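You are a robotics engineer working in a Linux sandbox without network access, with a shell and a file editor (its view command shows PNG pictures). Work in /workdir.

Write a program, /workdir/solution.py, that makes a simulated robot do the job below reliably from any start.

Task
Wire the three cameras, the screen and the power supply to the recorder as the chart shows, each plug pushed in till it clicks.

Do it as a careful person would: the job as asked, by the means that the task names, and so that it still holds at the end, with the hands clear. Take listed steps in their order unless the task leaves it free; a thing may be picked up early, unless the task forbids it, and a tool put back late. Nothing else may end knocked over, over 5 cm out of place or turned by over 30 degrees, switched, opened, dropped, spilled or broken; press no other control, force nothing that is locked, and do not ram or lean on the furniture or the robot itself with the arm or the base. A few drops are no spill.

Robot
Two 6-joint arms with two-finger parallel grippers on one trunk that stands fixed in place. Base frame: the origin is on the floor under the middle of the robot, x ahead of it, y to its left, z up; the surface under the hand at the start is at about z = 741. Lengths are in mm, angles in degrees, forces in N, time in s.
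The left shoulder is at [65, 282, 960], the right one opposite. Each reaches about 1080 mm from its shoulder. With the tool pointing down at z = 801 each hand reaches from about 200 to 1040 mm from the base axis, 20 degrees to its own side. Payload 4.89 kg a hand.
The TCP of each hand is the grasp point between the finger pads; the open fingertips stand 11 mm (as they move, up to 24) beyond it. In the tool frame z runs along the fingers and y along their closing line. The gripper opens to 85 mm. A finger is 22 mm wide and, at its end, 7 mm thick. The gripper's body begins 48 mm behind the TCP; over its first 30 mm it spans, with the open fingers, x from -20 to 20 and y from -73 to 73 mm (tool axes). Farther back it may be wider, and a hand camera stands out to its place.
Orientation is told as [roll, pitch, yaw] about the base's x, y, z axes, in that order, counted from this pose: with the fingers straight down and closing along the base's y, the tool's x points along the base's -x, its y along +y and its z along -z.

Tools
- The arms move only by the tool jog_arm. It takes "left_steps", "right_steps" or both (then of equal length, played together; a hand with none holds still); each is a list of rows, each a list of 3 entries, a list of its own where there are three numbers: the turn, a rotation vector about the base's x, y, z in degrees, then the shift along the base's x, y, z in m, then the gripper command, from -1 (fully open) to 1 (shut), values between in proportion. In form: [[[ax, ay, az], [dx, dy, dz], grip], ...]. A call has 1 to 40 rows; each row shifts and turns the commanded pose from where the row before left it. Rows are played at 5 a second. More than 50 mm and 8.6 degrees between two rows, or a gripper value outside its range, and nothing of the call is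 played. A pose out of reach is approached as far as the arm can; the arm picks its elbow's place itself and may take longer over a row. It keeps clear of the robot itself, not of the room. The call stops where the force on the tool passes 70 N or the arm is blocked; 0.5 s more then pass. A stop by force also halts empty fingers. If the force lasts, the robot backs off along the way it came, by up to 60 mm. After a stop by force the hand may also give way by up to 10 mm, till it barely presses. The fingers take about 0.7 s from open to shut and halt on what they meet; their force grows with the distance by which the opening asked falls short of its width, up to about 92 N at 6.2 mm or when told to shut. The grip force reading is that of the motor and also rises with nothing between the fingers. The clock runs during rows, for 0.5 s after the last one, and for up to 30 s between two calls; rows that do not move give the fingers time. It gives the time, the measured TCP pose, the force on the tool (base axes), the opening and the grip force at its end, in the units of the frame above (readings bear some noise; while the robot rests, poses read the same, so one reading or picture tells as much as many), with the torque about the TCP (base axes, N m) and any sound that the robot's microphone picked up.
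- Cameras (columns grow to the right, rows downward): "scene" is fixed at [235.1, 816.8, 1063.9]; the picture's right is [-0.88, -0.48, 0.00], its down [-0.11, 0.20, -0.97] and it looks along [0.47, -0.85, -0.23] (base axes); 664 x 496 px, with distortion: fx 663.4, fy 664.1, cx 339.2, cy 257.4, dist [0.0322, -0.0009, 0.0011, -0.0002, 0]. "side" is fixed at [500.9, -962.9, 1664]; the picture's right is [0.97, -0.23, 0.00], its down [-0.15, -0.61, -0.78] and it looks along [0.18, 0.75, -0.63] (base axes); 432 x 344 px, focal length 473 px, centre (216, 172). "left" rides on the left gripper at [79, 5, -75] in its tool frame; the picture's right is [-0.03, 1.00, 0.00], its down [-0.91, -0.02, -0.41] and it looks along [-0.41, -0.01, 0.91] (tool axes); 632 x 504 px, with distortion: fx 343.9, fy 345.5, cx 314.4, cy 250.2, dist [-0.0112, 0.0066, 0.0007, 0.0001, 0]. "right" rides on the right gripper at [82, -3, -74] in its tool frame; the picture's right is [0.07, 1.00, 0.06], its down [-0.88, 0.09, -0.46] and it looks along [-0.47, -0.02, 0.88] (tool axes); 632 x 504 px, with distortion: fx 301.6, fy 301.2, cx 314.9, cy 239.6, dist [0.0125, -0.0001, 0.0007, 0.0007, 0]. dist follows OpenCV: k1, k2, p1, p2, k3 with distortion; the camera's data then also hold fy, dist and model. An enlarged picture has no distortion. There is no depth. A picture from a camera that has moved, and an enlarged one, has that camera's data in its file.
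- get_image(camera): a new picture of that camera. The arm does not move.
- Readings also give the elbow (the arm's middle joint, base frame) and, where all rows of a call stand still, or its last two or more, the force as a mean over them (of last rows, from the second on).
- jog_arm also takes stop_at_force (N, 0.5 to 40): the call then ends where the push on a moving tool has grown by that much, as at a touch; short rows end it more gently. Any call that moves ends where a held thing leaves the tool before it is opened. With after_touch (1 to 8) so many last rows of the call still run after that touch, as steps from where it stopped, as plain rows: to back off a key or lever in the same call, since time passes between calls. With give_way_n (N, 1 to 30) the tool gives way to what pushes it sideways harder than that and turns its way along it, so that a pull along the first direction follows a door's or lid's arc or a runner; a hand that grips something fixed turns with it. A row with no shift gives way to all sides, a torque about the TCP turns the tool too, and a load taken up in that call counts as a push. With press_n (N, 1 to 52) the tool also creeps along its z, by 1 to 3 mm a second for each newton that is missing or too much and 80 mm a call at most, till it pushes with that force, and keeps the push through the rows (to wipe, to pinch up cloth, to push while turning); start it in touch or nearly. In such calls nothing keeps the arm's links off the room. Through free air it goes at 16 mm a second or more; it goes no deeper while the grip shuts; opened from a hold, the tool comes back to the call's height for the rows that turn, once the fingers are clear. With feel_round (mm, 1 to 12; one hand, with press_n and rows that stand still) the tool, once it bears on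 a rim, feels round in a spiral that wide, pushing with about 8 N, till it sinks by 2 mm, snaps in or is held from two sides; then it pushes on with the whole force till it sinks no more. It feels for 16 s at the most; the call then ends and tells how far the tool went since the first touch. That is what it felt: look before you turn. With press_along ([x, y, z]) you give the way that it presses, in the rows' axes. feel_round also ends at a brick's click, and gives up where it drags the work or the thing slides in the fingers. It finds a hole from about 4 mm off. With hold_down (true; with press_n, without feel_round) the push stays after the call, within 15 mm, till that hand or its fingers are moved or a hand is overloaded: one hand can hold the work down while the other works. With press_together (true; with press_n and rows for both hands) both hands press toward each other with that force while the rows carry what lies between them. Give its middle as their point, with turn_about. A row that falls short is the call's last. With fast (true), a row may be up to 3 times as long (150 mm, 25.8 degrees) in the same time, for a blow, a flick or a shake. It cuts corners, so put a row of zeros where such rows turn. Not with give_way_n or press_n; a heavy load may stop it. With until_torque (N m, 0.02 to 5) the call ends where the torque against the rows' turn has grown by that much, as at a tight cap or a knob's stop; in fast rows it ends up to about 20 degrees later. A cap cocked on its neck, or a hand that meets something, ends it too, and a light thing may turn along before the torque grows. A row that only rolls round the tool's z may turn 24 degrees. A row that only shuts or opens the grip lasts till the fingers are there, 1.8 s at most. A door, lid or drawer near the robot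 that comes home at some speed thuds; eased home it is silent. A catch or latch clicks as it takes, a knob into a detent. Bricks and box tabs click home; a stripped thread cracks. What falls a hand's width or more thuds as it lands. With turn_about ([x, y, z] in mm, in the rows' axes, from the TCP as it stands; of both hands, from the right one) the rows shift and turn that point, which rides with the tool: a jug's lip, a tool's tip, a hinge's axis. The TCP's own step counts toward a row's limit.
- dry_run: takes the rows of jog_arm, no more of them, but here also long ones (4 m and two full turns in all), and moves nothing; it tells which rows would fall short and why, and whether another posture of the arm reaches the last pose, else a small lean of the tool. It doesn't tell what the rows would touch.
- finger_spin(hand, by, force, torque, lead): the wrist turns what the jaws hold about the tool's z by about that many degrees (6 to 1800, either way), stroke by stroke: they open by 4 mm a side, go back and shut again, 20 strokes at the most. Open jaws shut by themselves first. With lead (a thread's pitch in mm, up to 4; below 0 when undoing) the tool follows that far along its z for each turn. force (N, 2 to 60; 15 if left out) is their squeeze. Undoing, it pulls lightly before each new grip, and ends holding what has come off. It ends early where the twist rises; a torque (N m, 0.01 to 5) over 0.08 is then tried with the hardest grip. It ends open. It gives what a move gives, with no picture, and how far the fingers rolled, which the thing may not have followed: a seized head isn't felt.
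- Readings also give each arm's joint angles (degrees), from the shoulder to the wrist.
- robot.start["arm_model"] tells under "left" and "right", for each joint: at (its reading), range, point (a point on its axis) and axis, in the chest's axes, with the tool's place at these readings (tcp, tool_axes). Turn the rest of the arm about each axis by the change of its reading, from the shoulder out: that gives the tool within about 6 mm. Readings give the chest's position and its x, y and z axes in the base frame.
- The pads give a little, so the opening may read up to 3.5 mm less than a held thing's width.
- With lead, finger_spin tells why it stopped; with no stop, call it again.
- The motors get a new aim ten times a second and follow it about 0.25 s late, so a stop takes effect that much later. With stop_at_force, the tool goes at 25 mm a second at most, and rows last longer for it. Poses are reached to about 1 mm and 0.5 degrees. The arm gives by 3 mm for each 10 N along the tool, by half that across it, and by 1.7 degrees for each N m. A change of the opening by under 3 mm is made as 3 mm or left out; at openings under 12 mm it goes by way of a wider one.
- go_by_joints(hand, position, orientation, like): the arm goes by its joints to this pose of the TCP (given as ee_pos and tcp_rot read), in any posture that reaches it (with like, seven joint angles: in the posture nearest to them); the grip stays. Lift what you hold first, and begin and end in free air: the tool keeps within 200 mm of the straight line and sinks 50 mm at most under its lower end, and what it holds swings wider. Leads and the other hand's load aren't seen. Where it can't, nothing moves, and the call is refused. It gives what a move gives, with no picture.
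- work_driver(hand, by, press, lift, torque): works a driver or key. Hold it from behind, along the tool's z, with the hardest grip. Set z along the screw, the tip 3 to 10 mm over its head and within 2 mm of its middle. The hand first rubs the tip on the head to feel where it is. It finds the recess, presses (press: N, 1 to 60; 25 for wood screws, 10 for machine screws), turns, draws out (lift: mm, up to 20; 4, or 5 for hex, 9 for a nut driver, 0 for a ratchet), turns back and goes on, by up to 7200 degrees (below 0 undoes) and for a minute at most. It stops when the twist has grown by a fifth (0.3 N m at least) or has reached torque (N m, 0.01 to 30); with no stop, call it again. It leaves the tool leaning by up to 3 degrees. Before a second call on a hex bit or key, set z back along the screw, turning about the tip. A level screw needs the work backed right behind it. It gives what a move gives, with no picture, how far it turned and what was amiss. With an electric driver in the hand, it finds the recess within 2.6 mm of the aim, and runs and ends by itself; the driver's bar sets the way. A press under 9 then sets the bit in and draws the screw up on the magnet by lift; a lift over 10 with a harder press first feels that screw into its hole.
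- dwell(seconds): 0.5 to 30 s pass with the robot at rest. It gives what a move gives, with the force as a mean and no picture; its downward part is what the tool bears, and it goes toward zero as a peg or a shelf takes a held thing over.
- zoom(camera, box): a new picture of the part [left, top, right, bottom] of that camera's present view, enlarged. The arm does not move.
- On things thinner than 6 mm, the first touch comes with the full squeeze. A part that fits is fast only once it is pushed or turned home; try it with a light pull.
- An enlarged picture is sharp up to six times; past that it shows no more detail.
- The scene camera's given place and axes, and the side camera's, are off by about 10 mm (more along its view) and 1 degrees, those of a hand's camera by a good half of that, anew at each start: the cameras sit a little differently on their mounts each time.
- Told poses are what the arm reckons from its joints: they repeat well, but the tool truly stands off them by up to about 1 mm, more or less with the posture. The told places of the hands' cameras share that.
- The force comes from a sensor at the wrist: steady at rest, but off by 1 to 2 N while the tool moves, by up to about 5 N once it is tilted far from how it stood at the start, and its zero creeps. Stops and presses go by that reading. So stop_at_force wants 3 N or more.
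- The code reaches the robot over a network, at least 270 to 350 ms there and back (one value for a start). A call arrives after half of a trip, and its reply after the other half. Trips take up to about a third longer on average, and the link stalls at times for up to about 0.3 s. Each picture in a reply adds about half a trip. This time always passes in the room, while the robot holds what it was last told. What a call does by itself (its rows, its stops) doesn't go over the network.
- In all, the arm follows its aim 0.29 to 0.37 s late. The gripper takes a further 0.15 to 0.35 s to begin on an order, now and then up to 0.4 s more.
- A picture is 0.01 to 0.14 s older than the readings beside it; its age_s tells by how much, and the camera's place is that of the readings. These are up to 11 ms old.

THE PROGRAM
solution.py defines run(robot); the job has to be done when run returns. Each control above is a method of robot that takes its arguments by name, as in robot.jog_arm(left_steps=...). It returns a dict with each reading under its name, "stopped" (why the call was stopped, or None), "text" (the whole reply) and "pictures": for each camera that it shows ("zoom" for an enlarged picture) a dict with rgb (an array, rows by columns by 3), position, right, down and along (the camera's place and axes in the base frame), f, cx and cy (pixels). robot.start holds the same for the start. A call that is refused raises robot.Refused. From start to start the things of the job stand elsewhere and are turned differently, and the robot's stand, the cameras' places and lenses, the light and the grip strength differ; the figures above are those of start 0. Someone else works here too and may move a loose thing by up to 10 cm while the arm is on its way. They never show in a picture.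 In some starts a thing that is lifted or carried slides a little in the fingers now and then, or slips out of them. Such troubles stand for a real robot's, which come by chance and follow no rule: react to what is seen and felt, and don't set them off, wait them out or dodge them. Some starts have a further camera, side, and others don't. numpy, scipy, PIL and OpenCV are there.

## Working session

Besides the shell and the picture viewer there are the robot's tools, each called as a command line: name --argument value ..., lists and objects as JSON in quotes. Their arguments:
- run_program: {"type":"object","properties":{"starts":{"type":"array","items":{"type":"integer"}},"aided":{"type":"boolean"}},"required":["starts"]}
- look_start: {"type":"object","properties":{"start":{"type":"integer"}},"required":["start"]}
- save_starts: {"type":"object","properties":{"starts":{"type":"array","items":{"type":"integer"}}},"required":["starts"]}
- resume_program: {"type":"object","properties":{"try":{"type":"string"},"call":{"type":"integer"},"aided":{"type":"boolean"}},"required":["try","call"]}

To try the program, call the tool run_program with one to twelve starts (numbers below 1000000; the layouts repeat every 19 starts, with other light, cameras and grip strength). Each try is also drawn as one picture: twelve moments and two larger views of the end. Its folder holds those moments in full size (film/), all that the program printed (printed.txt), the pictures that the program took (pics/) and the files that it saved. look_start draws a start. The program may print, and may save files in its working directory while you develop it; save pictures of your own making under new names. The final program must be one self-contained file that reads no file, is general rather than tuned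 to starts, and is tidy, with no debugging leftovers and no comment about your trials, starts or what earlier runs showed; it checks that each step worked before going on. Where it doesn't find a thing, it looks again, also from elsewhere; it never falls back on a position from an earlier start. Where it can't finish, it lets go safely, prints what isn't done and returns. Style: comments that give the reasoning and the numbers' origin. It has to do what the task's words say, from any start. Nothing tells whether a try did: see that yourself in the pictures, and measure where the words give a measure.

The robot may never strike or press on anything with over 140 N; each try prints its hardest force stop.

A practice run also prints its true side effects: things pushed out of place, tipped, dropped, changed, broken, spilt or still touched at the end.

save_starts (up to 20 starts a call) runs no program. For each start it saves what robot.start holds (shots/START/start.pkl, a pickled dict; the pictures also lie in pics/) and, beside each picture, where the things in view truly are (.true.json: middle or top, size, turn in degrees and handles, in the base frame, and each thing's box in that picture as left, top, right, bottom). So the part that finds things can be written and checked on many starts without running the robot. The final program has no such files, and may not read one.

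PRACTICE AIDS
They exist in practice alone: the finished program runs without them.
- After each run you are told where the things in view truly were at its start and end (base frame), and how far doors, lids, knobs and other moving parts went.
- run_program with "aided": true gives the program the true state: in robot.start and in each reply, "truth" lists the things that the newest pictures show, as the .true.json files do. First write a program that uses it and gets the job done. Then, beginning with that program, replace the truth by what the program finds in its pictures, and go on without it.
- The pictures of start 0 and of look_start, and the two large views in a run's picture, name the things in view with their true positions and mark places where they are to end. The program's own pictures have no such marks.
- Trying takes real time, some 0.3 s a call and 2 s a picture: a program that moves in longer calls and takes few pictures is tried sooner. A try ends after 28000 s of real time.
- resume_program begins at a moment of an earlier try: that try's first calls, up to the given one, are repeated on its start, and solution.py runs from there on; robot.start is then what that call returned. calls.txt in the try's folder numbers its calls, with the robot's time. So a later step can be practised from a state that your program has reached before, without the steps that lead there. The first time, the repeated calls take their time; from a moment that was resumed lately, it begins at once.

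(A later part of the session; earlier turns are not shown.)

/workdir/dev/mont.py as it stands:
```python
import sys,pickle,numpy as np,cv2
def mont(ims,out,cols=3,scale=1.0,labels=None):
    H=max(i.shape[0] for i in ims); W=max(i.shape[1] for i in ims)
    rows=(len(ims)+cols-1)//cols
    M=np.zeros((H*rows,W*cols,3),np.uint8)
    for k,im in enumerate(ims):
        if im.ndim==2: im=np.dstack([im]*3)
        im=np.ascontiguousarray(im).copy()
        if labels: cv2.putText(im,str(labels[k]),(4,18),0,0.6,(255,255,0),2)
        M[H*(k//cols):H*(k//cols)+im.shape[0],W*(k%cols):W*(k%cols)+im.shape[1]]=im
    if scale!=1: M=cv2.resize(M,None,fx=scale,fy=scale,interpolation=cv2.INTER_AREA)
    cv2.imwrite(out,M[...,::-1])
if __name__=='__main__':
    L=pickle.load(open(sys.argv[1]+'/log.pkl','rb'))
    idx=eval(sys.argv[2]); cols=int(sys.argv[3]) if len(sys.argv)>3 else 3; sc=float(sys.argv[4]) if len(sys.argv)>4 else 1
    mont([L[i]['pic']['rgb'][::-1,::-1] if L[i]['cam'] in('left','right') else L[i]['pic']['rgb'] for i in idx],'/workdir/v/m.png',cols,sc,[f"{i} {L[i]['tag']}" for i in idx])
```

```bash
cd /workdir && cat src/e_job.py
```

```text
# ---------------------------------------------------------------- handling plugs

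FINGERTIP = 24.0     # beyond the TCP, with the fingers nearly shut
LEAN = 20.0          # the tool leans back so that its 75 mm body clears the devices
CARRY_HEIGHT = 62.0  # of a carried plug: just over the seated ones, and no height to fall from
PLAY = 7.0           # the fingers open by this much over a plug's width; sockets are 35 mm apart
CORD_GRIP = 2.5      # the opening that holds a 4.5 mm cord with some 30 N
FIRM_PUSH = 24.0     # starts a nose into its socket, and after the click leaves the plug on its stop
HARDEST_PUSH = 54.0  # a plug takes up to 49 N, and the robot halts at 70


def raised(pose, by):
    return pose[0] + by * UP, pose[1]


def fingertips(pose):
    return placed(pose, [0, 0, FINGERTIP])


def levelled(pose):
    return pose[0], turned(yaw=heading_of(pose[1][:, 0]))


def nose_down(pose):
    return -float(np.degrees(np.arcsin(pose[1][2, 0])))


def gripper_hull(opening):
    """Points on the outside of the fingers, their links, the body and the camera, in the tool's axes."""
    back = np.arange(0.0, 131.0, 5.0)
    half = opening / 2
    depth = np.interp(back, [0, 35, 40, 70, 90], [11, 11, 14, 20, 38])
    width = np.interp(back, [0, 5, 35, 50, 90], [half + 7, half + 13, half + 14, half + 31, 67])
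    sides = [np.stack([x * depth, y * width, FINGERTIP - back], axis=1) for x, y in product((-1, 1), (-1, -0.5, 0, 0.5, 1))]
    return np.vstack(sides + [list(product((60, 105), (-25, 0, 25), (-60, -100)))])


def is_crowded(patch, lead, plug):
    """Whether cords lie in the pads' way to a plug, or other plugs under the fingers."""
    spots = np.array(list(product(range(-24, 27, 2), np.arange(-30, 30.1, 1.5), [0])))
    aside = np.abs(spots[:, 1]) - (lead.kind.body[1] + PLAY) / 2
    gripped = np.abs(spots[:, 0] + 3) <= 13
    # A cord along the plug's back would be caught between the fingers too. They are 13 mm thick.
    room = spots[gripped & (aside < 2) | (np.abs(spots[:, 1]) < 5)], spots[gripped & (aside < 13)]
    return sum(lookup(things, patch.cells(placed(levelled(plug), needed))).sum()
               for things, needed in zip(patch.clutter(lead, plug), room)) > 3


class Wiring:
    """The job's steps. Each raises Trouble if it did not work, with nothing left in the hand."""

    def __init__(self, rig, row, leads):
        self.rig, self.row = rig, row
        # In the task's order, and the shorter spans first: a long one hangs across its neighbours' plugs.
        self.leads = sorted(leads, key=lambda lead: (KINDS.index(lead.kind), np.ptp(self.stations(lead.ends))))
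        self.labels = {label for lead in leads for label in lead.ends}
        self.inward = ahead(row.heading)
        self.seated = set()    # labels of the sockets whose plugs have clicked
        self.doubtful = set()  # those that have to be looked at
        self.tilts = {}        # by lead: how far nose down its last plug lay, if that spoilt the grip
        self.tried = []        # fingertip places of grips that should not simply be repeated
        self.survey = None     # the newest Patch of the table before the present lead's sockets
        self.looks = 0

    def stations(self, labels):
        """How far along the row some sockets are."""
        return np.array([self.row.along(self.row.sockets[label]) for label in labels])

    def overhang(self, place, labels):
        """From 0 to 1, how much the plugs and cords of some sockets would hang over a place."""
        aside = np.abs(self.stations(labels) - self.row.along(place)).min()
        # The open gripper is 30 mm wide to each side at their height; a cord lands some 150 mm out.
        return np.clip((42 - aside) / 24, 0, 1) * np.clip((180 - self.row.before(place)) / 60, 0, 1)

    def plug_pose(self, label, gap=0.0):
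        """The pose of a plug whose body is gap short of home."""
        return self.row.sockets[label] - (KIND_OF_SOCKET[label].body[0] / 2 + gap) * self.inward, turned(yaw=self.row.heading)

    def grip_pose(self, place, heading, lean, clearance):
        """The tool's pose with its fingertips, 22 mm wide, beside a place and just clear of the table."""
        axes = tool_axes(pitch=-lean, yaw=heading)
        height = self.row.foot[2] + clearance + 11 * np.sin(np.radians(lean))
        return np.append(place[:2], height) - FINGERTIP * axes[:, 2], axes

    def is_clear(self, pose, opening):
        """Whether the gripper keeps off the devices and the seated plugs."""
        points = placed(pose, gripper_hull(opening))
        near_plug = (np.abs(placed(inverted(self.plug_pose(label, 10)), points)) < (30, 13, 10) for label in self.seated)
        return not (self.row.in_device(points).any() or any(near.all(axis=1).any() for near in near_plug))

    def hands_for(self, place):
        """Each hand in turn, the nearer first, with the other out of its way."""
        for hand in sorted(self.rig.hands, key=lambda hand: -hand.side * place[1]):
            other = self.rig.other(hand)
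            if np.linalg.norm(other.aim[0] - other.rest()[0]) > 5:
                self.rig.travel({other: [other.rest()]})
            yield hand

    # ------------------------------------------------------------ looking

    def look_down(self, hands, middle, width, depth):
        """A Patch as seen by the first hand that gets over it, from a new side each time."""
        self.looks += 1
        roll = (0, 4, -4)[self.looks % 3]
        for hand in hands:
            for lean in (0, 10, 20):  # leaning back lengthens the reach
                # 45 degrees of the picture are free of the fingers, and at 350 mm the hand clears the screen.
                pose = hand.viewpoint(middle, max(1.3 * depth, 350), tool_axes(roll, -lean, self.row.heading), slant=12)
                if hand.reaches(pose) and self.rig.travel({hand: [pose]}):
                    seated = {label: self.plug_pose(label) for label in self.seated}
                    patch = Patch(hand, self.row, seated, middle, width, depth)
                    KEEP('patch', hand=hand.name, pose=hand.pose(), args=(middle, width, depth), seated=set(self.seated))  # DEV
                    return patch
        raise Trouble("no view of that part of the table")

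    def choose(self, lead):
        """The next plug of a lead and its socket: left leg to left socket, so that the cord does not cross."""
        row = self.row
        labels = sorted(set(lead.ends) - self.seated, key=lambda label: row.along(row.sockets[label]))
        home = self.stations(lead.ends).mean()
        found = []
        for along in [home] + sorted((-400, 0, 400), key=lambda along: abs(along - home)):
            middle = row.point(along, before=150)
            patch = self.look_down(self.hands_for(middle), middle, 600, 400)
            if along == home:
                self.survey = patch
            for plug in patch.plugs(lead):
                if all(np.linalg.norm(plug[0] - other[0]) > 15 for _, _, other in found):
                    leg = row.along(([plug] + patch.cord(lead, plug))[-1][0])
                    found.append((leg, is_crowded(patch, lead, plug), plug))
            if len(found) >= len(labels):
                break
        if not found:
            raise Trouble("no loose plug found")
        # A free plug first, as its going may free the other; then one that lies before the other's
        # socket; then the one that drags the other least.
        pairs = zip(sorted(found[:len(labels)], key=lambda seen: seen[0]), labels, labels[::-1])
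        *_, label, plug = min((crowded, self.overhang(plug[0], [other]) < 0.5,
                               np.linalg.norm(plug[0] - row.sockets[label]), label, plug)
                              for (_, crowded, plug), label, other in pairs)
        return plug, label

    def plugs_before(self, label, chosen):
        """(lead, pose) of the other loose plugs that this socket's plug and cord would hang over."""
        return [(lead, plug) for lead in self.leads if not self.seated.issuperset(lead.ends)
                for plug in self.survey.plugs(lead)
                if self.overhang(plug[0], [label]) > 0.5 and np.linalg.norm(plug[0] - chosen[0]) > 15]

    def close_up(self, lead, surveyed, hands):
        """A Patch round a plug and its pose there, or None for that if it no longer shows."""
        patch = self.look_down(hands, placed(levelled(surveyed), [-20, 0, 0]), 300, 240)
        plugs = sorted(patch.plugs(lead), key=lambda plug: np.linalg.norm(plug[0] - surveyed[0]))
        return patch, next((plug for plug in plugs if np.linalg.norm(plug[0] - surveyed[0]) < 18), None)

    def plug_in_socket(self, lead, label):
        """The pose of the plug that sticks in a socket, however deep; None if two looks show none."""
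        halfway = self.plug_pose(label, 5)
        for _ in range(2):
            patch = self.look_down(self.hands_for(halfway[0]), halfway[0] - 25 * self.inward, 200, 160)
            seen = patch.view, patch.masks[lead.colour], lead.kind
            pose = fit_pose(*seen, search_pose(*seen, halfway, ON_TABLE, (6, 3), 1.0, range(-9, 10, 3)), ON_TABLE)
            NOTE('in socket', label, round(float(likeness(*seen, pose)[0]), 2), placed(inverted(self.plug_pose(label)), pose[0]).round(1))  # DEV
            if likeness(*seen, pose)[0] > 0.3:  # half of a black plug's outline is lost against its device
                return pose
        return None

    def measure_hold(self, hand, lead, held):
        """The plug's pose in the tool, as the hand's camera sees it; held is how it seemed to lie.

        A plug may have lain tilted or have slid since. How far it sticks out does not show.
        """
        expected = composed(hand.pose(), held)
        view = hand.look(placed(expected, list(product((-36, 30), (-20, 20), (-20, 20))))) or hand.look()
        below = placed(expected, [list(product(range(-36, -21, 2), range(-20, 21, 2), [-18]))])
        mask = np.float32(colour_masks(balance(view, below))[lead.colour])
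        KEEP('hold', hand=hand.name, pose=hand.pose(), held=held, colour=lead.colour)  # DEV
        NOTE('hold', sag(view, mask, lead.kind, expected).round(1), 'fit', OFF(lead, nudged(expected, SAG, sag(view, mask, lead.kind, expected))))  # DEV
        return nudged(held, SAG, sag(view, mask, lead.kind, expected))

    def sight_socket(self, hand, label):
        """The socket's place as this camera has it now, so that its errors and the arm's cancel."""
        place = self.row.sockets[label]
        view = hand.look(self.row.front_grid(place - 20 * UP, 70, 70, 0.5)) or hand.look()
        KEEP('sight', hand=hand.name, pose=hand.pose(), label=label)  # DEV
        for mouth in find_mouths(view, self.row, place, 26, 20, KIND_OF_SOCKET[label]):
            ray = mouth - view.eye
            seen = view.eye + ray * ((place - view.eye) @ self.inward) / (ray @ self.inward)
            NOTE('sight', label, (seen - place).round(2))  # DEV
            if np.linalg.norm(seen - place) < 3:
                return seen
        return place

    # ------------------------------------------------------------ taking and laying down

    def above(self, pose):
        return raised(pose, self.row.foot[2] + CARRY_HEIGHT + FINGERTIP - pose[0][2])

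    def carry(self, hand, *poses):
        """Move gently; False where the cord snags or the load slips out."""
        return self.rig.travel({hand: poses}, step=15, stop_at_force=12)

    def lower(self, hand, pose):
        """Go down onto a pose, halting at a touch. How far it stayed short."""
        if not hand.move(pose, step=5, stop_at_force=5):
            hand.shift(1.5 * UP)
        return hand.pose()[0][2] - pose[0][2]

    def let_go(self, hand):
        """Open just enough and draw the fingers out, up and away from the devices."""
        if hand.opening <= CORD_GRIP:
            hand.grip(max(float(hand.read("grip_width")) + PLAY, 14))
        rise = max(self.above(hand.aim)[0][2] - hand.aim[0][2], 30)
        hand.shift(rise * UP - 5 * self.inward, step=15, stop_at_force=25)

    def take(self, hand, pose, opening, shut):
        """Close the fingers at a pose. The width of what they hold."""
        hand.opening = opening
        if not self.rig.travel({hand: [raised(self.above(pose), 50), self.above(pose)]}):
            raise Trouble("the arm did not get there")
        if self.lower(hand, pose) > 6.5:  # a finger may stand on a cord, but on nothing taller
            self.tried.append(fingertips(pose))
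            self.let_go(hand)
            raise Trouble("something is in the fingers' way")
        hand.grip(shut)
        return float(hand.read("grip_width"))

    def lay_down(self, hand, pose, lift):
        """Carry the load lift above a pose and set it down there, or where it snags."""
        height = max(pose[0][2] + lift, hand.aim[0][2])
        self.carry(hand, *(raised(each, height - each[0][2]) for each in (hand.aim, pose)))
        if hand.read("grip_width") > 1:
            self.lower(hand, raised(hand.aim, pose[0][2] - hand.aim[0][2]))
        self.let_go(hand)

    def repeats(self, pose):
        return sum(np.linalg.norm(fingertips(pose) - place) < 9 for place in self.tried)

    def rough_grips(self, patch, lead, plug):
        """(pose, opening, shut) of grips on a plug or its cord that do for moving it, the freest first."""
        clutter, row = patch.clutter(lead, plug), self.row
        # The body can be held at any lean. The thin cord needs the tips flat on the table.
        spots = [(nudged(levelled(plug), 0, forward), lean, 1.2, lead.kind.body[1] + PLAY, 0)
                 for lean, forward in product((0, 30), (-5, 8))]
        spots += [(cord, 0, -1.5, 16, CORD_GRIP) for cord in patch.cord(lead, plug)[2:]]
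        grips = []
        for rank, (spot, lean, clearance, opening, shut) in enumerate(spots):
            heading = row.heading + wrapped(2 * (heading_of(spot[1][:, 0]) - row.heading)) / 2
            pose = self.grip_pose(spot[0], heading, lean, clearance)
            pads = np.array(list(product(range(-12, 13, 3), range(-26, 27, 2), [0])))
            aside = np.abs(pads[:, 1]) - opening / 2
            things, plugs = (lookup(each, patch.cells(placed(spot, pads))) for each in clutter)
            cost = 3 * things[aside < 1].sum() + things[aside < 7].sum() + 10 * plugs[aside < 13].sum()
            if self.is_clear(pose, opening):
                grips.append((cost + 2 * rank + 80 * self.repeats(pose), rank, (pose, opening, shut)))
        return [grip for *_, grip in sorted(grips)]

    def open_place(self, patch, lead, plug):
        """(place, turn) for a plug: room all round and above, nose toward the devices, not far off."""
        crowd = cv2.GaussianBlur(np.maximum(sum(patch.clutter(lead, plug)), ~patch.seen), (0, 0), 5)
        around = np.array(list(product(range(-30, 25, 4), range(-32, 33, 4), [0])))
        heading = heading_of(plug[1][:, 0])
        wanted = wrapped(self.row.heading - heading)
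        home = self.row.point(self.stations(lead.ends).mean(), before=130)

        def cost(choice):
            place, turn = choice
            return (4 * lookup(crowd, patch.cells(placed((place, turned(yaw=heading + turn)), around))).sum()
                    + 100 * self.overhang(place, self.labels) + 2 * max(0, abs(self.row.before(place) - 180) - 80)
                    + 0.3 * abs(wanted - turn) + 0.5 * abs(np.linalg.norm(place - plug[0]) - 40)
                    + 0.2 * np.linalg.norm(place - home))

        turns = {0, np.clip(wanted, -35, 35), np.clip(wanted, -70, 70)}
        places = [plug[0] + (x, y, 0) for x, y in product(range(-80, 81, 10), repeat=2)]
        return min(product(places, turns), key=cost)

    def draw_clear(self, patch, lead, plug):
        """Take a plug in whatever way there is room for, and lay it in the open."""
        grips = self.rough_grips(patch, lead, plug)
        for hand in self.hands_for(plug[0]):
            for pose, opening, shut in grips[:1] + grips[1::5]:
                if hand.reaches(self.above(pose), pose):
                    place, turn = self.open_place(patch, lead, plug)
                    NOTE('draw', hand.name, 'grip', placed(inverted(plug), fingertips(pose)).round(), 'by', (place - plug[0]).round(), round(turn))  # DEV
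                    self.take(hand, pose, opening, shut)
                    self.tried.append(fingertips(pose))
                    NOTE('cord width', hand.read('grip_width'), hand.read('grasp_force'))  # DEV
                    about_plug = hand.aim[0] - plug[0], hand.aim[1]
                    return self.lay_down(hand, composed((place + UP, turned(yaw=turn)), about_plug), lift=22)
        raise Trouble("neither the plug nor its cord can be reached")

    def roll_over(self, hand, plug):
        """Lay a held plug that lay on its side down at a slant, from which it tips onto a broad face."""
        level = levelled(plug)
        tool = composed(inverted(level), hand.aim)
        way = 1 if self.looks % 4 < 2 else -1  # a twisted cord undoes one of the two ways
        poses = [composed(nudged(level, [2, 3], [9, roll]), tool) for roll in (58 * way, -58 * way)]
        self.lay_down(hand, next((pose for pose in poses if self.is_clear(pose, 30) and hand.reaches(self.above(pose), pose)), hand.aim), lift=30)

    # ------------------------------------------------------------ plugging in

    def press(self, hand, tip, mouth, free_load):
        """Push along the socket, ever harder till it clicks, then ease off. False if the nose stays outside."""
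        clicks = self.rig.clicks
        for _ in range(20):
            force, torque = hand.load() - free_load
            push = -force @ self.inward
            inside = (placed(hand.pose(), tip) - mouth) @ self.inward > 2.5  # past the nose's chamfer
            if push > (HARDEST_PUSH if inside and self.rig.clicks == clicks else FIRM_PUSH) or hand.is_empty():
                break
            # A nose that is a few degrees askew jams, so the hand turns about the mouth as the socket
            # urges it. The wrist gives 1.7 degrees for each N m; its sensor is good to 0.08 N m.
            binding = torque + np.cross(hand.pose()[0] - mouth, force) / 1000
            binding -= (binding @ self.inward) * self.inward
            turn = np.clip(3 * (binding - np.clip(binding, -0.08, 0.08)), -1.5, 1.5) * (self.rig.clicks == clicks)
            NOTE('push', round(push), binding.round(2), self.rig.clicks - clicks, level=2)  # DEV
            # The arm gives 0.3 mm for each N: a step adds 7 N at most, and eases what presses sideways.
            step = 2 * self.inward + 0.05 * (force + push * self.inward)
            turning = mouth + step, Rotation.from_rotvec(turn, degrees=True).as_matrix()
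            hand.move(composed(turning, (hand.aim[0] - mouth, hand.aim[1])))
        NOTE('pushed', force, 'click', self.rig.clicks - clicks)  # DEV
        hand.move((hand.pose()[0] + 0.5 * self.inward, hand.pose()[1]))
        return inside

    def feel_for_mouth(self, hand, tip):
        """Slide the nose round on the rim till it drops in, then undo the lean that this gives the hand."""
        axes = hand.aim[1]
        hand.move(press_n=10, feel_round=4, press_along=self.inward.tolist())
        hand.aim = hand.pose()
        NOTE('felt', hand.read('tcp_rot'))  # DEV
        hand.move((placed(hand.aim, tip) - axes @ tip + self.inward, axes))

    def push_home(self, hand, label, held):
        """Push the held plug into the socket before it till it clicks. False if it did not."""
        kind = KIND_OF_SOCKET[label]
        tip = placed(held, [kind.body[0] / 2 + kind.nose[0], 0, 0])
        clicks, free_load = self.rig.clicks, hand.load()
        mouth = self.sight_socket(hand, label)

        def beyond():
            return placed(hand.pose(), tip) - mouth

        # Each stage starts from the tip's measured place, which takes out the arm's lag of a mm or so.
        for depth in (-10, -3, 5.5):
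            if depth > beyond() @ self.inward and not hand.shift(depth * self.inward - beyond(), step=3, stop_at_force=14):
                break
        NOTE('entered', (beyond() @ turned(yaw=self.row.heading)).round(1), (hand.load() - free_load)[0])  # DEV
        inside = True
        for _ in range(3):  # easing off between two pushes frees a jam
            if self.rig.clicks > clicks or hand.is_empty():
                break
            if not inside:
                self.feel_for_mouth(hand, tip)
            inside = self.press(hand, tip, mouth, free_load)
        NOTE('end', (beyond() @ turned(yaw=self.row.heading)).round(1), (hand.load() - free_load).round(2).tolist(), level=2)  # DEV
        return self.rig.clicks > clicks

    def insert(self, hand, lead, label, held):
        """Carry the held plug to its socket and seat it. False if it did not click."""
        kind, grip = lead.kind, hand.pose()

        def tool_at(gap, pitch=0.0):
            return composed(nudged(self.plug_pose(label, gap), 4, pitch), inverted(held))

        # Nose down and 110 mm back, the plug shows against the table, not against a dark device.
        if not self.carry(hand, self.above(hand.aim), self.above(tool_at(110, pitch=20))):
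            return False
        held = self.measure_hold(hand, lead, held)
        # Less lean brings the hand onto the devices, more the forearm onto the table.
        if not 10 < nose_down(tool_at(0)) < 36:
            self.tilts[lead] = nose_down(composed(grip, held))
            return False
        before = tool_at(kind.nose[0] + 22)  # from here the mouth shows over the plug's nose
        if self.row.in_device(placed(tool_at(3), gripper_hull(kind.body[1]))).any():
            return False
        if not self.carry(hand, self.above(before), before):
            return False
        self.doubtful.add(label)
        if self.push_home(hand, label, held):
            return True
        hand.shift(((before[0] - hand.aim[0]) @ self.inward) * self.inward, step=4, stop_at_force=40)
        if (hand.pose()[0] - before[0]) @ self.inward > 15:
            self.let_go(hand)
            raise Trouble(f"the plug is stuck in {label}")
        return False

    def hand_for(self, label, place):
        """The hand on a place's side, if it can push a plug into the socket, or else the other."""
        pushing = raised(self.grip_pose(self.row.sockets[label], self.row.heading, LEAN, 0), SOCKET_HEIGHT)
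        for hand in self.hands_for(place):
            if hand.reaches(pushing):
                return hand
        raise Trouble(f"{label} is out of reach")

    def take_plug(self, hand, kind, plug, grip):
        """Grip a plug hard. Its pose in the tool, where the pads centre and square it."""
        width = self.take(hand, grip, kind.body[1] + PLAY, 0)
        NOTE('width', width, 'short', (hand.pose()[0] - grip[0]).round(1))  # DEV
        if not kind.body[2] - 2 < width < kind.body[1] + 1.5:
            self.tried.append(fingertips(grip))
            self.let_go(hand)
            raise Trouble("the fingers did not close on the plug")
        return placed(inverted(hand.pose()), plug[0]) * (1, 0, 1), tool_axes(pitch=-LEAN).T

    def plug_grip(self, plug, clearance):
        """Fingertips 3 mm behind the body's middle stay 8 mm off the device when the plug is home."""
        return self.grip_pose(placed(plug, [-3, 0, 0]), heading_of(plug[1][:, 0]), LEAN - nose_down(plug), clearance)

    def inspect(self, lead, label):
        """Look at a socket, and push home a plug that sticks in it without being seated."""
        plug = self.plug_in_socket(lead, label)
        self.doubtful.discard(label)
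        if plug is None:
            self.seated.discard(label)
            return
        # A seated body is 1 mm off the front, and the catch takes over the last 3 mm.
        gap = (self.plug_pose(label)[0] - plug[0]) @ self.inward
        if gap > 2.5 or label not in self.seated:
            self.seated.discard(label)
            self.doubtful.add(label)
            hand, plug = self.hand_for(label, plug[0]), self.plug_pose(label, gap)
            held = self.take_plug(hand, lead.kind, plug, self.plug_grip(plug, SOCKET_HEIGHT - lead.kind.body[2] / 2))
            clicked = self.push_home(hand, label, held)
            self.let_go(hand)
            if not clicked and gap > 2.5:
                raise Trouble(f"the plug in {label} does not go home")
            self.seated.add(label)
            self.doubtful.discard(label)

    def advance(self, lead, fussy):
        """Seat one more plug of a lead, or else make room for that. If not fussy, make do with less room."""
        for label in self.doubtful.intersection(lead.ends):
            return self.inspect(lead, label)
        kind, (surveyed, label) = lead.kind, self.choose(lead)
        for other, plug in self.plugs_before(label, surveyed) if fussy else []:
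            patch, plug = self.close_up(other, plug, self.hands_for(plug[0]))
            if plug:
                NOTE('== lane', other.colour, label, 'tilt 0')  # DEV
                return self.draw_clear(patch, other, plug)
        side = self.hand_for(label, surveyed[0] + self.row.sockets[label]).rest()[0]
        patch, plug = self.close_up(lead, surveyed, self.hands_for(side))
        if plug is None and fussy:
            raise Trouble("the plug is not where it was seen")
        if plug is None:  # it shows from the side only, under a cord
            return self.draw_clear(patch, lead, surveyed)
        hand = next(self.hands_for(side))
        # A cord that runs over another tips its plug onto its nose, which does not show from above.
        # Most of the tilt that the last grip found will do, whether the plug still has it or not.
        tilt = np.clip(0.7 * self.tilts.pop(lead, 0), -12, 25)
        tilted = nudged(levelled(plug), SAG, [abs(tilt) / 4, tilt])
        grip = self.plug_grip(tilted, clearance=1.2)
        crowded = fussy and (self.repeats(grip) or is_crowded(patch, lead, plug))
        NOTE('==', lead.colour, label, hand.name, plug[0].round(), round(heading_of(plug[1][:, 0])), 'off', OFF(lead, plug), 'crowd', crowded, 'clear', self.is_clear(grip, kind.body[1] + PLAY), 'tilt', round(tilt))  # DEV
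        if crowded or not self.is_clear(grip, kind.body[1] + PLAY) or not hand.reaches(self.above(grip), grip):
            return self.draw_clear(patch, lead, plug)
        held = self.take_plug(hand, kind, tilted, grip)
        if not kind.round and hand.read("grip_width") < np.mean(kind.body[1:]):
            return self.roll_over(hand, plug)
        if not self.insert(hand, lead, label, held):
            self.lay_down(hand, grip, lift=self.above(grip)[0][2] - grip[0][2])
            raise Trouble(f"the plug did not go into {label}")
        self.let_go(hand)
        self.seated.add(label)
        self.doubtful.discard(label)

    def undone(self):
        return self.labels - self.seated | self.doubtful

    def connect(self, lead):
        """Work on a lead till both its plugs are seated, or eight steps in a row have seated none."""
        idle = 0
        for _ in range(24):  # a bound for the case that seating one end pulls the other out
            undone, pops = self.undone(), self.rig.pops
            if idle == 8 or undone.isdisjoint(lead.ends):
                return
            try:
                self.advance(lead, fussy=idle % 4 < 3)
            except (Trouble, self.rig.robot.Refused) as trouble:
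                print(f"{lead.colour} lead: {trouble}")
                NOTE('TROUBLE', trouble)  # DEV
                for hand in self.rig.hands:
                    if hand.opening <= CORD_GRIP:
                        self.let_go(hand)
            idle = 0 if self.undone() < undone else idle + 1
            if self.rig.pops > pops:
                self.doubtful |= self.seated

    def wire(self):
        """Connect the leads, then check every socket; repeat till a check has found nothing to do."""
        for _ in range(3):
            for lead in self.leads:
                self.connect(lead)
            clicks, self.doubtful = self.rig.clicks, set(self.labels)
            for lead in self.leads:
                self.connect(lead)
            if not self.undone() and self.rig.clicks == clicks:
                return


def run(robot):
    rig = Rig(robot)
    try:
        row = measure_row(rig)
        KEEP('row', foot=row.foot, heading=row.heading, sockets=row.sockets, left=rig.left.mount_error, right=rig.right.mount_error)  # DEV
        wiring = Wiring(rig, row, read_chart(rig, row))
    except (Trouble, robot.Refused) as trouble:
        print(f"nothing is plugged in: {trouble}")
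    else:
        wiring.wire()
        undone = ", ".join(sorted(wiring.undone()))
        print(f"not plugged in: {undone}" if undone else "all ten plugs are seated")
    rig.travel({hand: [hand.rest()] for hand in rig.hands})
```

```bash
cd /workdir && cat src/a_rig.py; cat dev/m2.py dev/hook.py dev/build.sh dev/f.sh dev/sum.sh
```

```text
"""Wire three cameras, a screen and a power supply to a recorder, as its chart shows.

1. Find the row of devices, its sockets and their labels, and read the chart.
2. Calibrate both hand cameras on the sockets, which also places the sockets.
3. Plug by plug: survey the table, take a plug (first drawing it clear by its cord if
   the fingers have no room), measure how it sits in the fingers, push it in till it clicks.
4. Look at every socket once more and redo what is not seated.

Lengths are in mm, angles in degrees, forces in N, all in the base frame unless said otherwise.
"""
import re
from dataclasses import dataclass, replace
from functools import lru_cache
from itertools import product

import cv2
import numpy as np
from PIL import Image, ImageDraw, ImageFont
from scipy import ndimage
from scipy.optimize import least_squares
from scipy.spatial.transform import Rotation

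UP = np.array([0.0, 0.0, 1.0])
TABLE_HEIGHT = 741.0  # from the robot's description; it only aims the first look
SOCKET_HEIGHT = 40.0  # of a socket's middle over the foot of its device


@dataclass(frozen=True)
class Kind:
    """A type of connector, with its sizes as measured in calibrated close-ups."""
    body: tuple    # length, width, height of the part that is held
    nose: tuple    # length, width, height of the part that goes in
    mouth: tuple   # width, height of the socket inside its frame
    round: bool
    labels: tuple  # the sockets that take it


NETWORK = Kind((30.0, 17.0, 15.0), (13.0, 12.0, 8.2), (13.0, 9.1), False,
               ("1", "2", "3", "4", "DOOR", "TILL", "STOCK"))
VIDEO = Kind((30.0, 21.0, 13.0), (9.0, 14.0, 4.6), (15.1, 5.7), False, ("SCREEN", "VIDEO"))
BARREL = Kind((30.0, 13.0, 13.0), (10.0, 5.5, 5.5), (6.4, 6.4), True, ("POWER", "12 V"))
KINDS = (NETWORK, VIDEO, BARREL)  # in the task's order: cameras, screen, and the power last
KIND_OF_SOCKET = {label: kind for kind in KINDS for label in kind.labels}


class Trouble(Exception):
    """A step did not work; the text tells which."""


# ---------------------------------------------------------------- geometry

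def turned(roll=0.0, pitch=0.0, yaw=0.0):
    return Rotation.from_euler("xyz", [roll, pitch, yaw], degrees=True).as_matrix()


def tool_axes(roll=0.0, pitch=0.0, yaw=0.0):
    """The tool's axes (columns) for an orientation as the robot tells it."""
    return turned(roll, pitch, yaw) @ np.diag([-1.0, 1.0, -1.0])


def ahead(heading):
    return turned(yaw=heading)[:, 0]


def leftward(heading):
    return turned(yaw=heading)[:, 1]


def heading_of(vector):
    return float(np.degrees(np.arctan2(vector[1], vector[0])))


def wrapped(angle):
    return (angle + 180.0) % 360.0 - 180.0


def plane_grid(middle, across, down, width, height, scale):
    """The points of a picture laid on a plane, with scale pixels to the mm."""
    columns, rows = ((np.arange(n) - (n - 1) / 2) / scale
                     for n in (int(width * scale), int(height * scale)))
    return middle + columns[None, :, None] * across + rows[:, None, None] * down


def lookup(image, pixels):
    """Values of a one-channel image at (column, row) places, interpolated."""
    return ndimage.map_coordinates(image, [pixels[..., 1], pixels[..., 0]], order=1, mode="nearest")


# ---------------------------------------------------------------- cameras and arms

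class View:
    """A hand camera's picture, with the error of the camera's mount taken out."""

    def __init__(self, picture, mount_error):
        self.picture = picture
        self.rgb = picture["rgb"]
        told = np.array([picture["right"], picture["down"], picture["along"]])
        self.eye = picture["position"] + mount_error[:3] @ told
        self.axes = Rotation.from_rotvec(mount_error[3:], degrees=True).as_matrix().T @ told

    def project(self, points):
        p = self.picture
        local = (np.asarray(points) - self.eye) @ self.axes.T
        depth = np.maximum(local[..., 2], 1.0)
        x, y = local[..., 0] / depth, local[..., 1] / depth
        if "dist" in p:
            k1, k2, p1, p2, k3 = p["dist"]
            r2 = np.minimum(x * x + y * y, 2.5)  # the polynomial holds only inside the picture
            radial = 1 + r2 * (k1 + r2 * (k2 + r2 * k3))
            x, y = (x * radial + 2 * p1 * x * y + p2 * (r2 + 2 * x * x),
                    y * radial + 2 * p2 * x * y + p1 * (r2 + 2 * y * y))
        return np.stack([p["cx"] + p["f"] * x, p["cy"] + p.get("fy", p["f"]) * y], axis=-1)

    def shows(self, points, margin=0):
        pixels = self.project(points)
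        size = np.array(self.rgb.shape[1::-1])
        return np.all((pixels >= margin) & (pixels <= size - 1 - margin), axis=-1)

    def sample(self, grid):
        """The picture redrawn on a grid of points."""
        return cv2.remap(self.rgb, self.project(grid).astype(np.float32), None,
                         cv2.INTER_LINEAR, borderMode=cv2.BORDER_REPLICATE).astype(np.float32)


class Hand:
    """One arm with its gripper and camera."""

    def __init__(self, rig, name):
        self.rig, self.name = rig, name
        self.side = 1 if name == "left" else -1
        self.opening = 85.0
        # Rows count from the commanded pose, which differs from the measured one under load.
        self.aim = self.pose()
        self.lens = rig.reply["pictures"].get(name) or rig.robot.get_image(camera=name)["pictures"][name]
        position, axes = self.aim
        self.mount_place = (self.lens["position"] - position) @ axes
        self.mount_axes = np.array([self.lens[k] for k in ("right", "down", "along")]) @ axes
        self.mount_error = np.zeros(6)  # shift and turn, in the camera's axes

    def read(self, what):
        return np.array(self.rig.reply[f"{self.name}_{what}"], dtype=float)

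    def pose(self):
        return self.read("ee_pos"), tool_axes(*self.read("tcp_rot"))

    def load(self):
        return np.array([self.read("wrist_force"), self.read("ft_torque")])

    def is_empty(self):
        """Whether shut fingers have lost their plug, the thinnest of which is 13 mm."""
        return self.read("grip_width") < 10

    def move(self, *poses, **options):
        return self.rig.move({self: poses}, **options)

    def shift(self, by, **options):
        return self.move((self.aim[0] + by, self.aim[1]), **options)

    def reaches(self, *poses):
        """Whether the arm can go through these poses from where it is."""
        rows = [row + [0.0] for row in self.rig.rows(self, poses, step=400.0, turn_step=60.0)]
        text = self.rig.robot.dry_run(**{f"{self.name}_steps": rows})["text"]
        if "fall short" in text: NOTE('dry', self.name, [p[0].round() for p in poses], text[28:150])  # DEV
        return "fall short" not in text

    def grip(self, opening):
        self.opening = opening
        if not self.move():  # a cord that skips between the pads ends the call early
            self.move()

    def camera(self):
        """The camera's geometry at the present pose, without taking a picture."""
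        position, axes = self.pose()
        right, down, along = self.mount_axes @ axes.T
        return View({**self.lens, "position": position + axes @ self.mount_place,
                     "right": right, "down": down, "along": along}, self.mount_error)

    def past_fingers(self, points):
        """Which sight lines pass the fingertips (x to 11, z to 24 in the tool) with room to spare."""
        position, axes = self.pose()
        eye = (self.camera().eye - position) @ axes
        rays = (points - position) @ axes - eye
        return rays[..., 0] * (24 - eye[2]) > (13 - eye[0]) * rays[..., 2]

    def look(self, points=None):
        """A new picture; with points, enlarged to the box round them. None if that is out of view."""
        if points is None:
            reply = self.rig.robot.get_image(camera=self.name)
            return View(reply["pictures"][self.name], self.mount_error)
        pixels = self.camera().project(points).reshape(-1, 2)
        size = np.array(self.lens["rgb"].shape[1::-1])
        low, high = np.clip(pixels.min(axis=0), 0, size), np.clip(pixels.max(axis=0), 0, size)
        if min(high - low) < 12:
            return None
        box = [int(v) for v in (*np.floor(low), *np.ceil(high))]
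        return View(self.rig.robot.zoom(camera=self.name, box=box)["pictures"]["zoom"], self.mount_error)

    def viewpoint(self, target, distance, axes, slant=18.0):
        """The pose from which the target lies slant degrees off the tool's z, toward the fingers.

        The picture spans about -8 to 56 degrees and the fingertips begin at 35.
        """
        ray = axes @ [-np.sin(np.radians(slant)), 0.0, np.cos(np.radians(slant))]
        return target - distance * ray - axes @ self.mount_place, axes

    def rest(self):
        """High up before its own shoulder joint, out of the other arm's way."""
        return np.array([500.0, 500.0 * self.side, 1130.0]), tool_axes()


class Rig:
    """The robot: turns poses into rows and keeps the newest readings."""

    MOST_ROWS = 40

    def __init__(self, robot):
        self.robot, self.reply = robot, robot.start
        self.clicks = self.pops = 0  # plugs that the microphone has heard go home, and come out
        self.left, self.right = self.hands = Hand(self, "left"), Hand(self, "right")

    def other(self, hand):
        return self.right if hand is self.left else self.left

    def rows(self, hand, poses, step, turn_step=8.0):
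        """Straight lines through the poses. The robot plays rows of up to 50 mm and 8.6 degrees."""
        rows = []
        position, axes = hand.aim
        for new_position, new_axes in poses:
            shift = new_position - position
            turn = Rotation.from_matrix(new_axes @ axes.T).as_rotvec(degrees=True)
            count = int(max(np.linalg.norm(shift) / step, np.linalg.norm(turn) / turn_step)) + 1
            rows += [[(turn / count).tolist(), (shift / count / 1000).tolist()]] * count
            position, axes = new_position, new_axes
        return rows

    def move(self, paths, step=45.0, **options):
        """Take each hand through its poses, step mm a row at most. False if it was stopped."""
        rows = {hand: self.rows(hand, poses, step) for hand, poses in paths.items()}
        count = max(map(len, rows.values())) + 1  # a still row lets the arm and its picture settle
        for hand, own in rows.items():
            own += [[[0.0] * 3, [0.0] * 3]] * (count - len(own))
            rows[hand] = [row + [float(1 - 2 * hand.opening / 85)] for row in own]
        for first in range(0, count, self.MOST_ROWS):
            steps = {f"{hand.name}_steps": own[first:first + self.MOST_ROWS] for hand, own in rows.items()}
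            self.reply = self.robot.jog_arm(**steps, **options)
            heard = " ".join(re.findall(r"^heard:.*", self.reply["text"], re.MULTILINE))
            self.clicks += "snap" in heard or "click" in heard
            self.pops += "pop" in heard
            if self.reply["stopped"]:
                for hand in paths:  # a stop puts the commanded pose where the tool got to
                    hand.aim = hand.pose()
                return False
        for hand, poses in paths.items():
            if poses:
                hand.aim = poses[-1]
        return True

    def travel(self, paths, **options):
        """A move through free air. False unless every hand arrived."""
        arrived = self.move(paths, **options)
        for hand in paths:
            shift, turn = (np.linalg.norm(met - asked) for met, asked in zip(hand.pose(), hand.aim))
            if shift > 5 or turn > 0.1:  # 4 degrees; poses in reach are met to 1 mm and half a degree
                hand.aim, arrived = hand.pose(), False
        return arrived

    def bring(self, hand, pose):
        """One hand goes to a pose in free air while the other makes room."""
        other = self.other(hand)
        paths = {hand: [pose], other: [other.rest()]}
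        return self.travel(paths) or (self.travel({other: [other.rest()]}) and self.travel(paths))


_wire = Wiring.wire
def _mischief(self):
    L = {l.colour: l for l in self.leads}
    def grab(colour):
        lead = L[colour]
        for _ in range(4):
            surveyed, label = self.choose(lead)
            side = self.hand_for(label, surveyed[0] + self.row.sockets[label]).rest()[0]
            patch, plug = self.close_up(lead, surveyed, self.hands_for(side))
            hand = next(self.hands_for(side)); grip = self.plug_grip(plug, 1.2)
            if is_crowded(patch, lead, plug) or not self.is_clear(grip, lead.kind.body[1] + PLAY):
                self.draw_clear(patch, lead, plug); continue
            held = self.take_plug(hand, lead.kind, plug, grip)
            return lead, hand, plug, label, held
        raise Trouble('x')
    def side(colour, roll):
        lead, hand, plug, label, held = grab(colour)
        p = self.row.point(self.row.along(plug[0]), max(self.row.before(plug[0]), 150), 17), turned(yaw=self.row.heading)
        self.lay_down(hand, composed(nudged(p, 3, roll * hand.side), inverted(held)), lift=30)
    def back(colour):
        lead, hand, plug, label, held = grab(colour)
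        p = self.row.point(self.row.along(plug[0]), 230, 8), plug[1]
        way = 1 if self.row.along(self.row.sockets[label]) >= self.stations(lead.ends).max() else -1
        self.lay_down(hand, composed(nudged(p, [1, 5], [40 * way, 150 * way]), inverted(held)), lift=30)
    def drop(colour):
        lead, hand, plug, label, held = grab(colour)
        self.carry(hand, self.above(hand.aim), self.above(composed(self.plug_pose('DOOR', 25), inverted(held))))
        hand.grip(50); self.let_go(hand)
    def half(colour):
        lead, hand, plug, label, held = grab(colour)
        b = composed(self.plug_pose(label, 30), inverted(held))
        self.carry(hand, self.above(hand.aim), self.above(b), b)
        hand.move(composed(self.plug_pose(label, 4.5), inverted(held)), step=3, stop_at_force=12)
        self.let_go(hand)
    for f, a in ((side, ('blue', 65)), (back, ('yellow',)), (drop, ('green',)), (side, ('black', 68)), (half, ('red',))):
        try: f(*a)
        except Trouble as t: print('mischief', a, t)
    for al in (-200, 200):
        m = self.row.point(al, 150); self.look_down(self.hands_for(m), m, 600, 400)
    NOTE('== MISCHIEF done tilt 0')
    _wire(self)
Wiring.wire = _mischief

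# ---- development hooks
import pickle as _pickle, time as _time, traceback as _tb
np.set_printoptions(precision=2, suppress=True, linewidth=200, legacy='1.25')
_LOG = []; _NOTES = []
def NOTE(*a, level=1):
    line = f'[{len(_LOG)}] ' + ' '.join(str(x) for x in a).replace('array', '')
    _NOTES.append((level, line))
def KEEP(tag, **data):
    _KEPT.append((len(_LOG), tag, data))
_KEPT = []
def OFF(lead, pose):
    """estimate minus truth, in the plug's axes: x, y, z, pitch (abs), yaw"""
    truth = next((c['truth'] for n, k, c in _LOG[::-1] if n in ('zoom', 'get_image') and 'truth' in c), None)
    T = [t for t in truth or [] if t['name'] == lead.colour + ' plug']
    if not T: return None
    c = placed(pose, [(lead.kind.nose[0] - BOOT_LENGTH) / 2, 0, 0])
    t = min(T, key=lambda t: np.linalg.norm(c - t['centre']))
    return np.append((c - t['centre']) @ pose[1], [np.degrees(np.arcsin(pose[1][2, 0])), 90 - t['tilt'], wrapped(heading_of(pose[1][:, 0]) - t['yaw'] - 90)]).round(1).tolist()
class _Rec:
    def __init__(s, robot): s._r = robot; s.start = robot.start; s.Refused = robot.Refused
    def __getattr__(s, name):
        def call(**kw):
            r = getattr(s._r, name)(**kw)
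            c = dict(r); c['pictures'] = {k: {**p, 'rgb': cv2.imencode('.png', p['rgb'], [cv2.IMWRITE_PNG_COMPRESSION, 1])[1]} for k, p in r.get('pictures', {}).items()}
            _LOG.append((name, kw, c))
            if name == 'jog_arm':
                hs = [k[:-6] for k in kw if k.endswith('_steps')]
                extra = [l for l in r['text'].split('\n') if not l.startswith(('left_', 'right_', 'chest', 'time_s', 'right joints', 'left joints', 'stops so far', 'hardest press'))]
                extra = [l.replace('the force on the tool changed by as much as was asked', 'guard').split('; the commanded')[0] for l in extra]
                NOTE('  jog', r['time_s'], *[(h[0], r[h + '_ee_pos'], r[h + '_tcp_rot'], 'F', r[h + '_wrist_force'], 'w', r[h + '_grip_width']) for h in hs], extra, level=1 if extra and extra != ['heard: snap'] else 2)
            return r
        return call
_run = run
def run(robot):
    t0 = _time.time(); c0 = _time.process_time()
    try:
        _run(_Rec(robot))
    except Exception:
        print(_tb.format_exc()[-1200:])
    finally:
        _pickle.dump((robot.start, _LOG, _KEPT), open('rec.pkl', 'wb'))
        open('notes.txt', 'w').write('\n'.join(l for v, l in _NOTES if v <= 1) + '\n')
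        open('notes2.txt', 'w').write('\n'.join(l for v, l in _NOTES) + '\n')
        print('real', round(_time.time() - t0), 'cpu', round(_time.process_time() - c0))
cd /workdir; cat src/*.py "$@" dev/hook.py > solution.py; python -c "import ast;ast.parse(open('solution.py').read())"
cd /workdir; awk -v a=$2 -v b=$3 '{n=substr($1,2,length($1)-2)+0; if(n>=a&&n<=b) print}' runs/$1/notes${5:-}.txt | grep -v -E "\] (mouth|dry)" | sed "s/   jog [0-9.]* (//; s/'//g; s/, /,/g; s/stopped in row [0-9]* ([a-z]* hand)//" | cut -c1-${4:-150}
# sum.sh RUN [starts]: short story of each try
cd /workdir; r=$1; shift; L="$@"; [ -z "$L" ] && L=$(ls -d runs/${r}_start* | sed 's/.*start//' | sort -n)
for s in $L; do d=runs/${r}_start$s; echo "--- $s: $(tail -2 $d/printed.txt | tr '\n' ' ' | cut -c1-80 | sed 's/all ten plugs are seated/OK/')"
grep -E "TROUBLE|==|\] draw|felt|pushed.*click 0|left the tool|thud|pop|give way|passes|blocked" $d/notes.txt | sed -E 's/^\[([0-9]+)\] == ([a-z]+) ([^ ]+).*tilt (-?[0-9]+)/\1 \3 t\4/; s/ t0$//; s/^\[[0-9]+\] draw ([lr]).*grip \[ *(-?[0-9]+).*/DRAW\2/; s/^\[[0-9]+\] TROUBLE/!/; s/^(\[[0-9]+\])   jog.*(left the tool|thud|pop|blocked).*/\1 \2/; s/  +/ /g' | tr '\n' ','; echo; done
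```

```bash
cd /workdir && ls runs/014_start49 | head -20; grep -n -i "stop" runs/014_start49/calls.txt | grep -v stop_at_force | head; sed -n 1,5p runs/014_start49/calls.txt | cut -c1-200; cat dev/rec.py dev/tq.py dev/vp.py
```

```text
calls.txt
film
film.png
notes.txt
notes2.txt
pics
printed.txt
rec.pkl
solution.py
1 1.9 s jog_arm
2 2.2 s get_image
3 3.3 s get_image
4 7.0 s jog_arm
5 7.3 s zoom
import sys,pickle,glob,os; sys.path.insert(0,'/workdir/dev')
from mont import mont
import numpy as np, cv2
np.set_printoptions(precision=2, suppress=True, linewidth=200, legacy='1.25')
QUIET=[True]
def NOTE(*a,level=1):
    if not QUIET[0]: print(*a)
def KEEP(*a,**k): pass
exec(''.join(open(f).read() for f in sorted(glob.glob('/workdir/src/*.py'))))
def load(d): return pickle.load(open(glob.glob(f'/workdir/runs/{d}')[0]+'/rec.pkl','rb'))
def pic(entry):
    p=dict(list(entry[2]['pictures'].values())[0]); p['rgb']=cv2.imdecode(p['rgb'],1); return p
def up(p): return (p['rgb'] if isinstance(p,dict) else p)[::-1,::-1]
def u8(a): return np.clip(a,0,255).astype(np.uint8)
class FakeHand:
    def __init__(s,view,pose): s.view=view; s._pose=pose
    def look(s,p=None): return s.view
    def pose(s): return s._pose
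    def camera(s): return s.view
    past_fingers=Hand.past_fingers
LEADS={'black':Lead('black',('SCREEN','VIDEO')),'red':Lead('red',('POWER','12 V')),'yellow':Lead('yellow',('DOOR','1')),'blue':Lead('blue',('TILL','4')),'green':Lead('green',('STOCK','3'))}
def true_plugs(truth,colour):
    k=LEADS[colour].kind; out=[]
    for t in truth:
        if t['name']==colour+' plug':
            R=turned(yaw=t['yaw']+90); out.append((np.array(t['centre'])-R[:,0]*(k.nose[0]-BOOT_LENGTH)/2,R))
    return out
def draw_plug(im,view,kind,pose,col=(255,0,255)):
    for p in view.project(placed(pose,outline(kind,pose,view)[0])): cv2.circle(im,(int(round(p[0])),int(round(p[1]))),0 if view.picture['f']<800 else 1,col,-1)
PAL={'red':(255,0,0),'yellow':(255,255,0),'green':(0,200,0),'blue':(0,80,255),'black':(0,0,0)}
def paint(masks):
    im=np.full(next(iter(masks.values())).shape+(3,),200,np.uint8)
    for c,m in masks.items(): im[m>0]=PAL[c]
    return im
def ctx(d):
    S,L,K=load(d); r=[x for n,t,x in K if t=='row'][0]
    return S,L,K,r,Row(r['foot'],r['heading'],r['sockets'])
def lastpic(L,n):
    while not L[n-1][2]['pictures']: n-=1
    return pic(L[n-1]),L[n-1][2].get('truth')
def extract(runs,out):
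    D=[]
    for d in runs:
        S,L,K,r,row=ctx(d)
        for n,tag,x in K:
            if tag in('hold','sight','patch'):
                m=n
                while not L[m-1][2]['pictures']: m-=1
                D.append(dict(x,run=d,n=n,tag=tag,entry=L[m-1],err=r[x['hand']],row=(r['foot'],r['heading'],r['sockets'])))
    pickle.dump(D,open(out,'wb'))
def vw(x): return View(pic(x['entry']),x['err'])
exec(open('/workdir/dev/rec.py').read())
def show(run,a,b):
    S,L,K,r,row=ctx(run); R=turned(yaw=row.heading)
    for n in range(a,b+1):
        name,kw,c=L[n-1]
        if name!='jog_arm': continue
        h=[k[:-6] for k in kw if k.endswith('_steps')][0]
        p=np.array(c[h+'_ee_pos']); F=np.array(c[h+'_wrist_force']); T=np.array(c[h+'_ft_torque'])
        if n==a: F0,T0=F,T
        s=min(row.sockets.values(),key=lambda s:np.linalg.norm(s-p))
        M=(T-T0)+np.cross((p-s)/1000,F-F0)
        print(n,((p-s)@R).round(1),c[h+'_tcp_rot'],((F-F0)@R).round(),'M',(M@R).round(2),'snap' if 'snap' in c['text'] else '')
    print()
if __name__=='__main__':
    A=sys.argv[1:]
    for i in range(0,len(A),3): show(A[i],int(A[i+1]),int(A[i+2]))
# view patches: run n1 n2 ... (the last patch at or before each call number)
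exec(open('/workdir/dev/rec.py').read())
ims=[];lab=[];cur=None
for a in sys.argv[1:]:
    if '_' in a: S,L,K,r,row=ctx(a); cur=a; continue
    n,tag,x=[k for k in K if k[1] in('patch','hold','sight') and k[0]<=int(a)][-1]
    v=View(lastpic(L,n)[0],r[x['hand']])
    if tag=='patch':
        m,w,d=x['args']; ims.append(u8(v.sample(plane_grid(row.point(row.along(m),row.before(m),7),-leftward(row.heading),-ahead(row.heading),d*1.25,d,320/d))))
    else: ims.append(cv2.resize(up(v.rgb),(400,320),interpolation=cv2.INTER_AREA))
    lab.append(f'{cur[9:]}:{n}')
mont(ims,'/workdir/v/a.png',4,1,lab)
```

```bash
cd /workdir && for s in 8 10 49 51; do echo "== $s"; grep -E "jog" runs/014_start$s/notes.txt | grep -v guard | sed "s/   jog [0-9.]* (//; s/'//g; s/, /,/g" | cut -c1-260; done; sh dev/sum.sh 014 8 10 51
```

```text
== 8
[147]l,[626.2,82.4,793.3],[0.2,-20.2,155.5],F,[0.6,0.2,0.0],w,17.2) [left hand out of reach,approached as far as the arm can: row 21 (row 21: joint 6 at its end (1 is at the shoulder); short by 6.0 mm and 7.0 degrees)]
[151]l,[499.8,499.3,1131.4],[-0.1,0.1,-0.1],F,[0.9,0.0,-0.3],w,24.5) [heard: thud]
[258]r,[774.6,-190.6,764.6],[0.0,0.2,31.8],F,[0.6,-0.5,-0.4],w,2.5) [stopped in row 1 (right hand): the held thing left the tool]
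[259]r,[774.6,-190.6,764.6],[0.0,0.2,31.8],F,[0.7,-0.6,-0.7],w,3.2) [stopped in row 1 (right hand): the held thing left the tool]
[276]r,[696.9,-198.6,785.9],[-0.1,-0.1,0.8],F,[0.6,-0.1,-0.6],w,2.8) [stopped in row 2 (right hand): the held thing left the tool]
[413]r,[741.1,-176.4,764.7],[-0.1,0.6,-69.8],F,[0.5,0.5,-0.6],w,3.5) [stopped in row 1 (right hand): the held thing left the tool]
[414]r,[741.1,-176.4,764.7],[-0.1,0.6,-69.8],F,[0.6,0.2,-1.0],w,3.2) [stopped in row 1 (right hand): the held thing left the tool]
[415]r,[735.0,-181.7,787.8],[0.0,0.6,-64.5],F,[0.7,0.8,-0.2],w,3.2) [stopped in row 3 (right hand): the held thing left the tool]
== 10
== 49
[334]r,[571.0,0.7,1177.1],[-3.9,-0.1,-5.0],F,[-0.6,-0.5,-0.2],w,24.0) [heard: thud]
[350]r,[583.4,-46.5,939.4],[-0.3,-2.6,-5.5],F,[12.8,-4.6,-14.7],w,18.8) [stopped in row 5 (right hand): the force on the tool passed its limit at 113 N (the readings are from after the stop)]
[352]r,[586.4,-57.4,949.2],[-1.3,-5.8,-6.3],F,[12.3,-2.6,-15.8],w,19.6) [stopped in row 3 (right hand): the force on the tool passed its limit at 84 N (the readings are from after the stop)]
[354]r,[567.9,-64.1,965.7],[-1.9,-9.5,-6.5],F,[2.3,-1.5,-1.8],w,24.0) [heard: pop,stopped in row 3 (right hand): the force on the tool passed its limit at 112 N (the readings are from after the stop)]
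== 51
[275]r,[680.5,-214.2,1173.5],[3.8,0.2,-4.5],F,[0.1,0.0,-0.4],w,25.0) [heard: thud]
[419]l,[834.1,-47.3,804.5],[1.7,-20.3,-5.9],F,[-3.6,-0.8,-0.5],w,20.7) [the left tool went since the first touch: [-0.7,1.1,0.3],stopped in row 1 (left hand): it sank and bears again,or is held from two sides]
[426]l,[834.5,-48.0,803.4],[0.1,-22.1,-4.6],F,[-7.9,-1.1,1.1],w,20.7) [the left tool went since the first touch: [0.1,0.0,0.0]]
--- 8: OK real 1808 cpu 70 
[151] thud,[202] == MISCHIEF done tilt 0,210 4,238 green,DRAW-5,253 TILL,DRAW-41,[258] left the tool,[259] left the tool,270 TILL,DRAW-37,[276] left the tool,287 TILL,317 DOOR,349 1,379 3,408 STOCK,DRAW-37,[413] left the tool,[414] left the tool,[415] left the tool,425 STOCK,DRAW-45,441 STOCK,470 VIDEO,497 SCREEN,524 POWER,! the plug did not go into POWER,540 POWER,DRAW-37,556 POWER,583 12,
--- 10: OK real 1684 cpu 77 
[198] == MISCHIEF done tilt 0,212 TILL,242 4,271 1,300 DOOR,331 3,360 STOCK,DRAW8,375 STOCK,407 SCREEN,433 VIDEO,460 POWER,! the plug did not go into POWER,476 POWER,! the plug did not go into POWER,! the plug is not where it was seen,499 POWER,! the plug did not go into POWER,515 POWER,! the plug did not go into POWER,! the plug is not where it was seen,539 POWER,! the fingers did not close on the plug,552 POWER,! the fingers did not close on the plug,[611] pushed [-55. 8.8 5. ] click 0,632 12,DRAW-37,648 12,
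--- 51: OK real 1633 cpu 66 
[201] == MISCHIEF done tilt 0,209 4,237 TILL,265 green,DRAW-5,[275] thud,280 DOOR,311 1,341 3,370 STOCK,402 VIDEO,[417] pushed [-25.3 6.6 3.6] click 0,[419] felt [ 1.7 -20.3 -5.9],[424] pushed [-25.1 5.3 1.3] click 0,[426] felt [ 0.1 -22.1 -4.6],[430] pushed [-29.6 6.7 5.2] click 0,! the plug did not go into VIDEO,453 VIDEO,481 SCREEN,DRAW-37,497 SCREEN,526 POWER,553 12,
```

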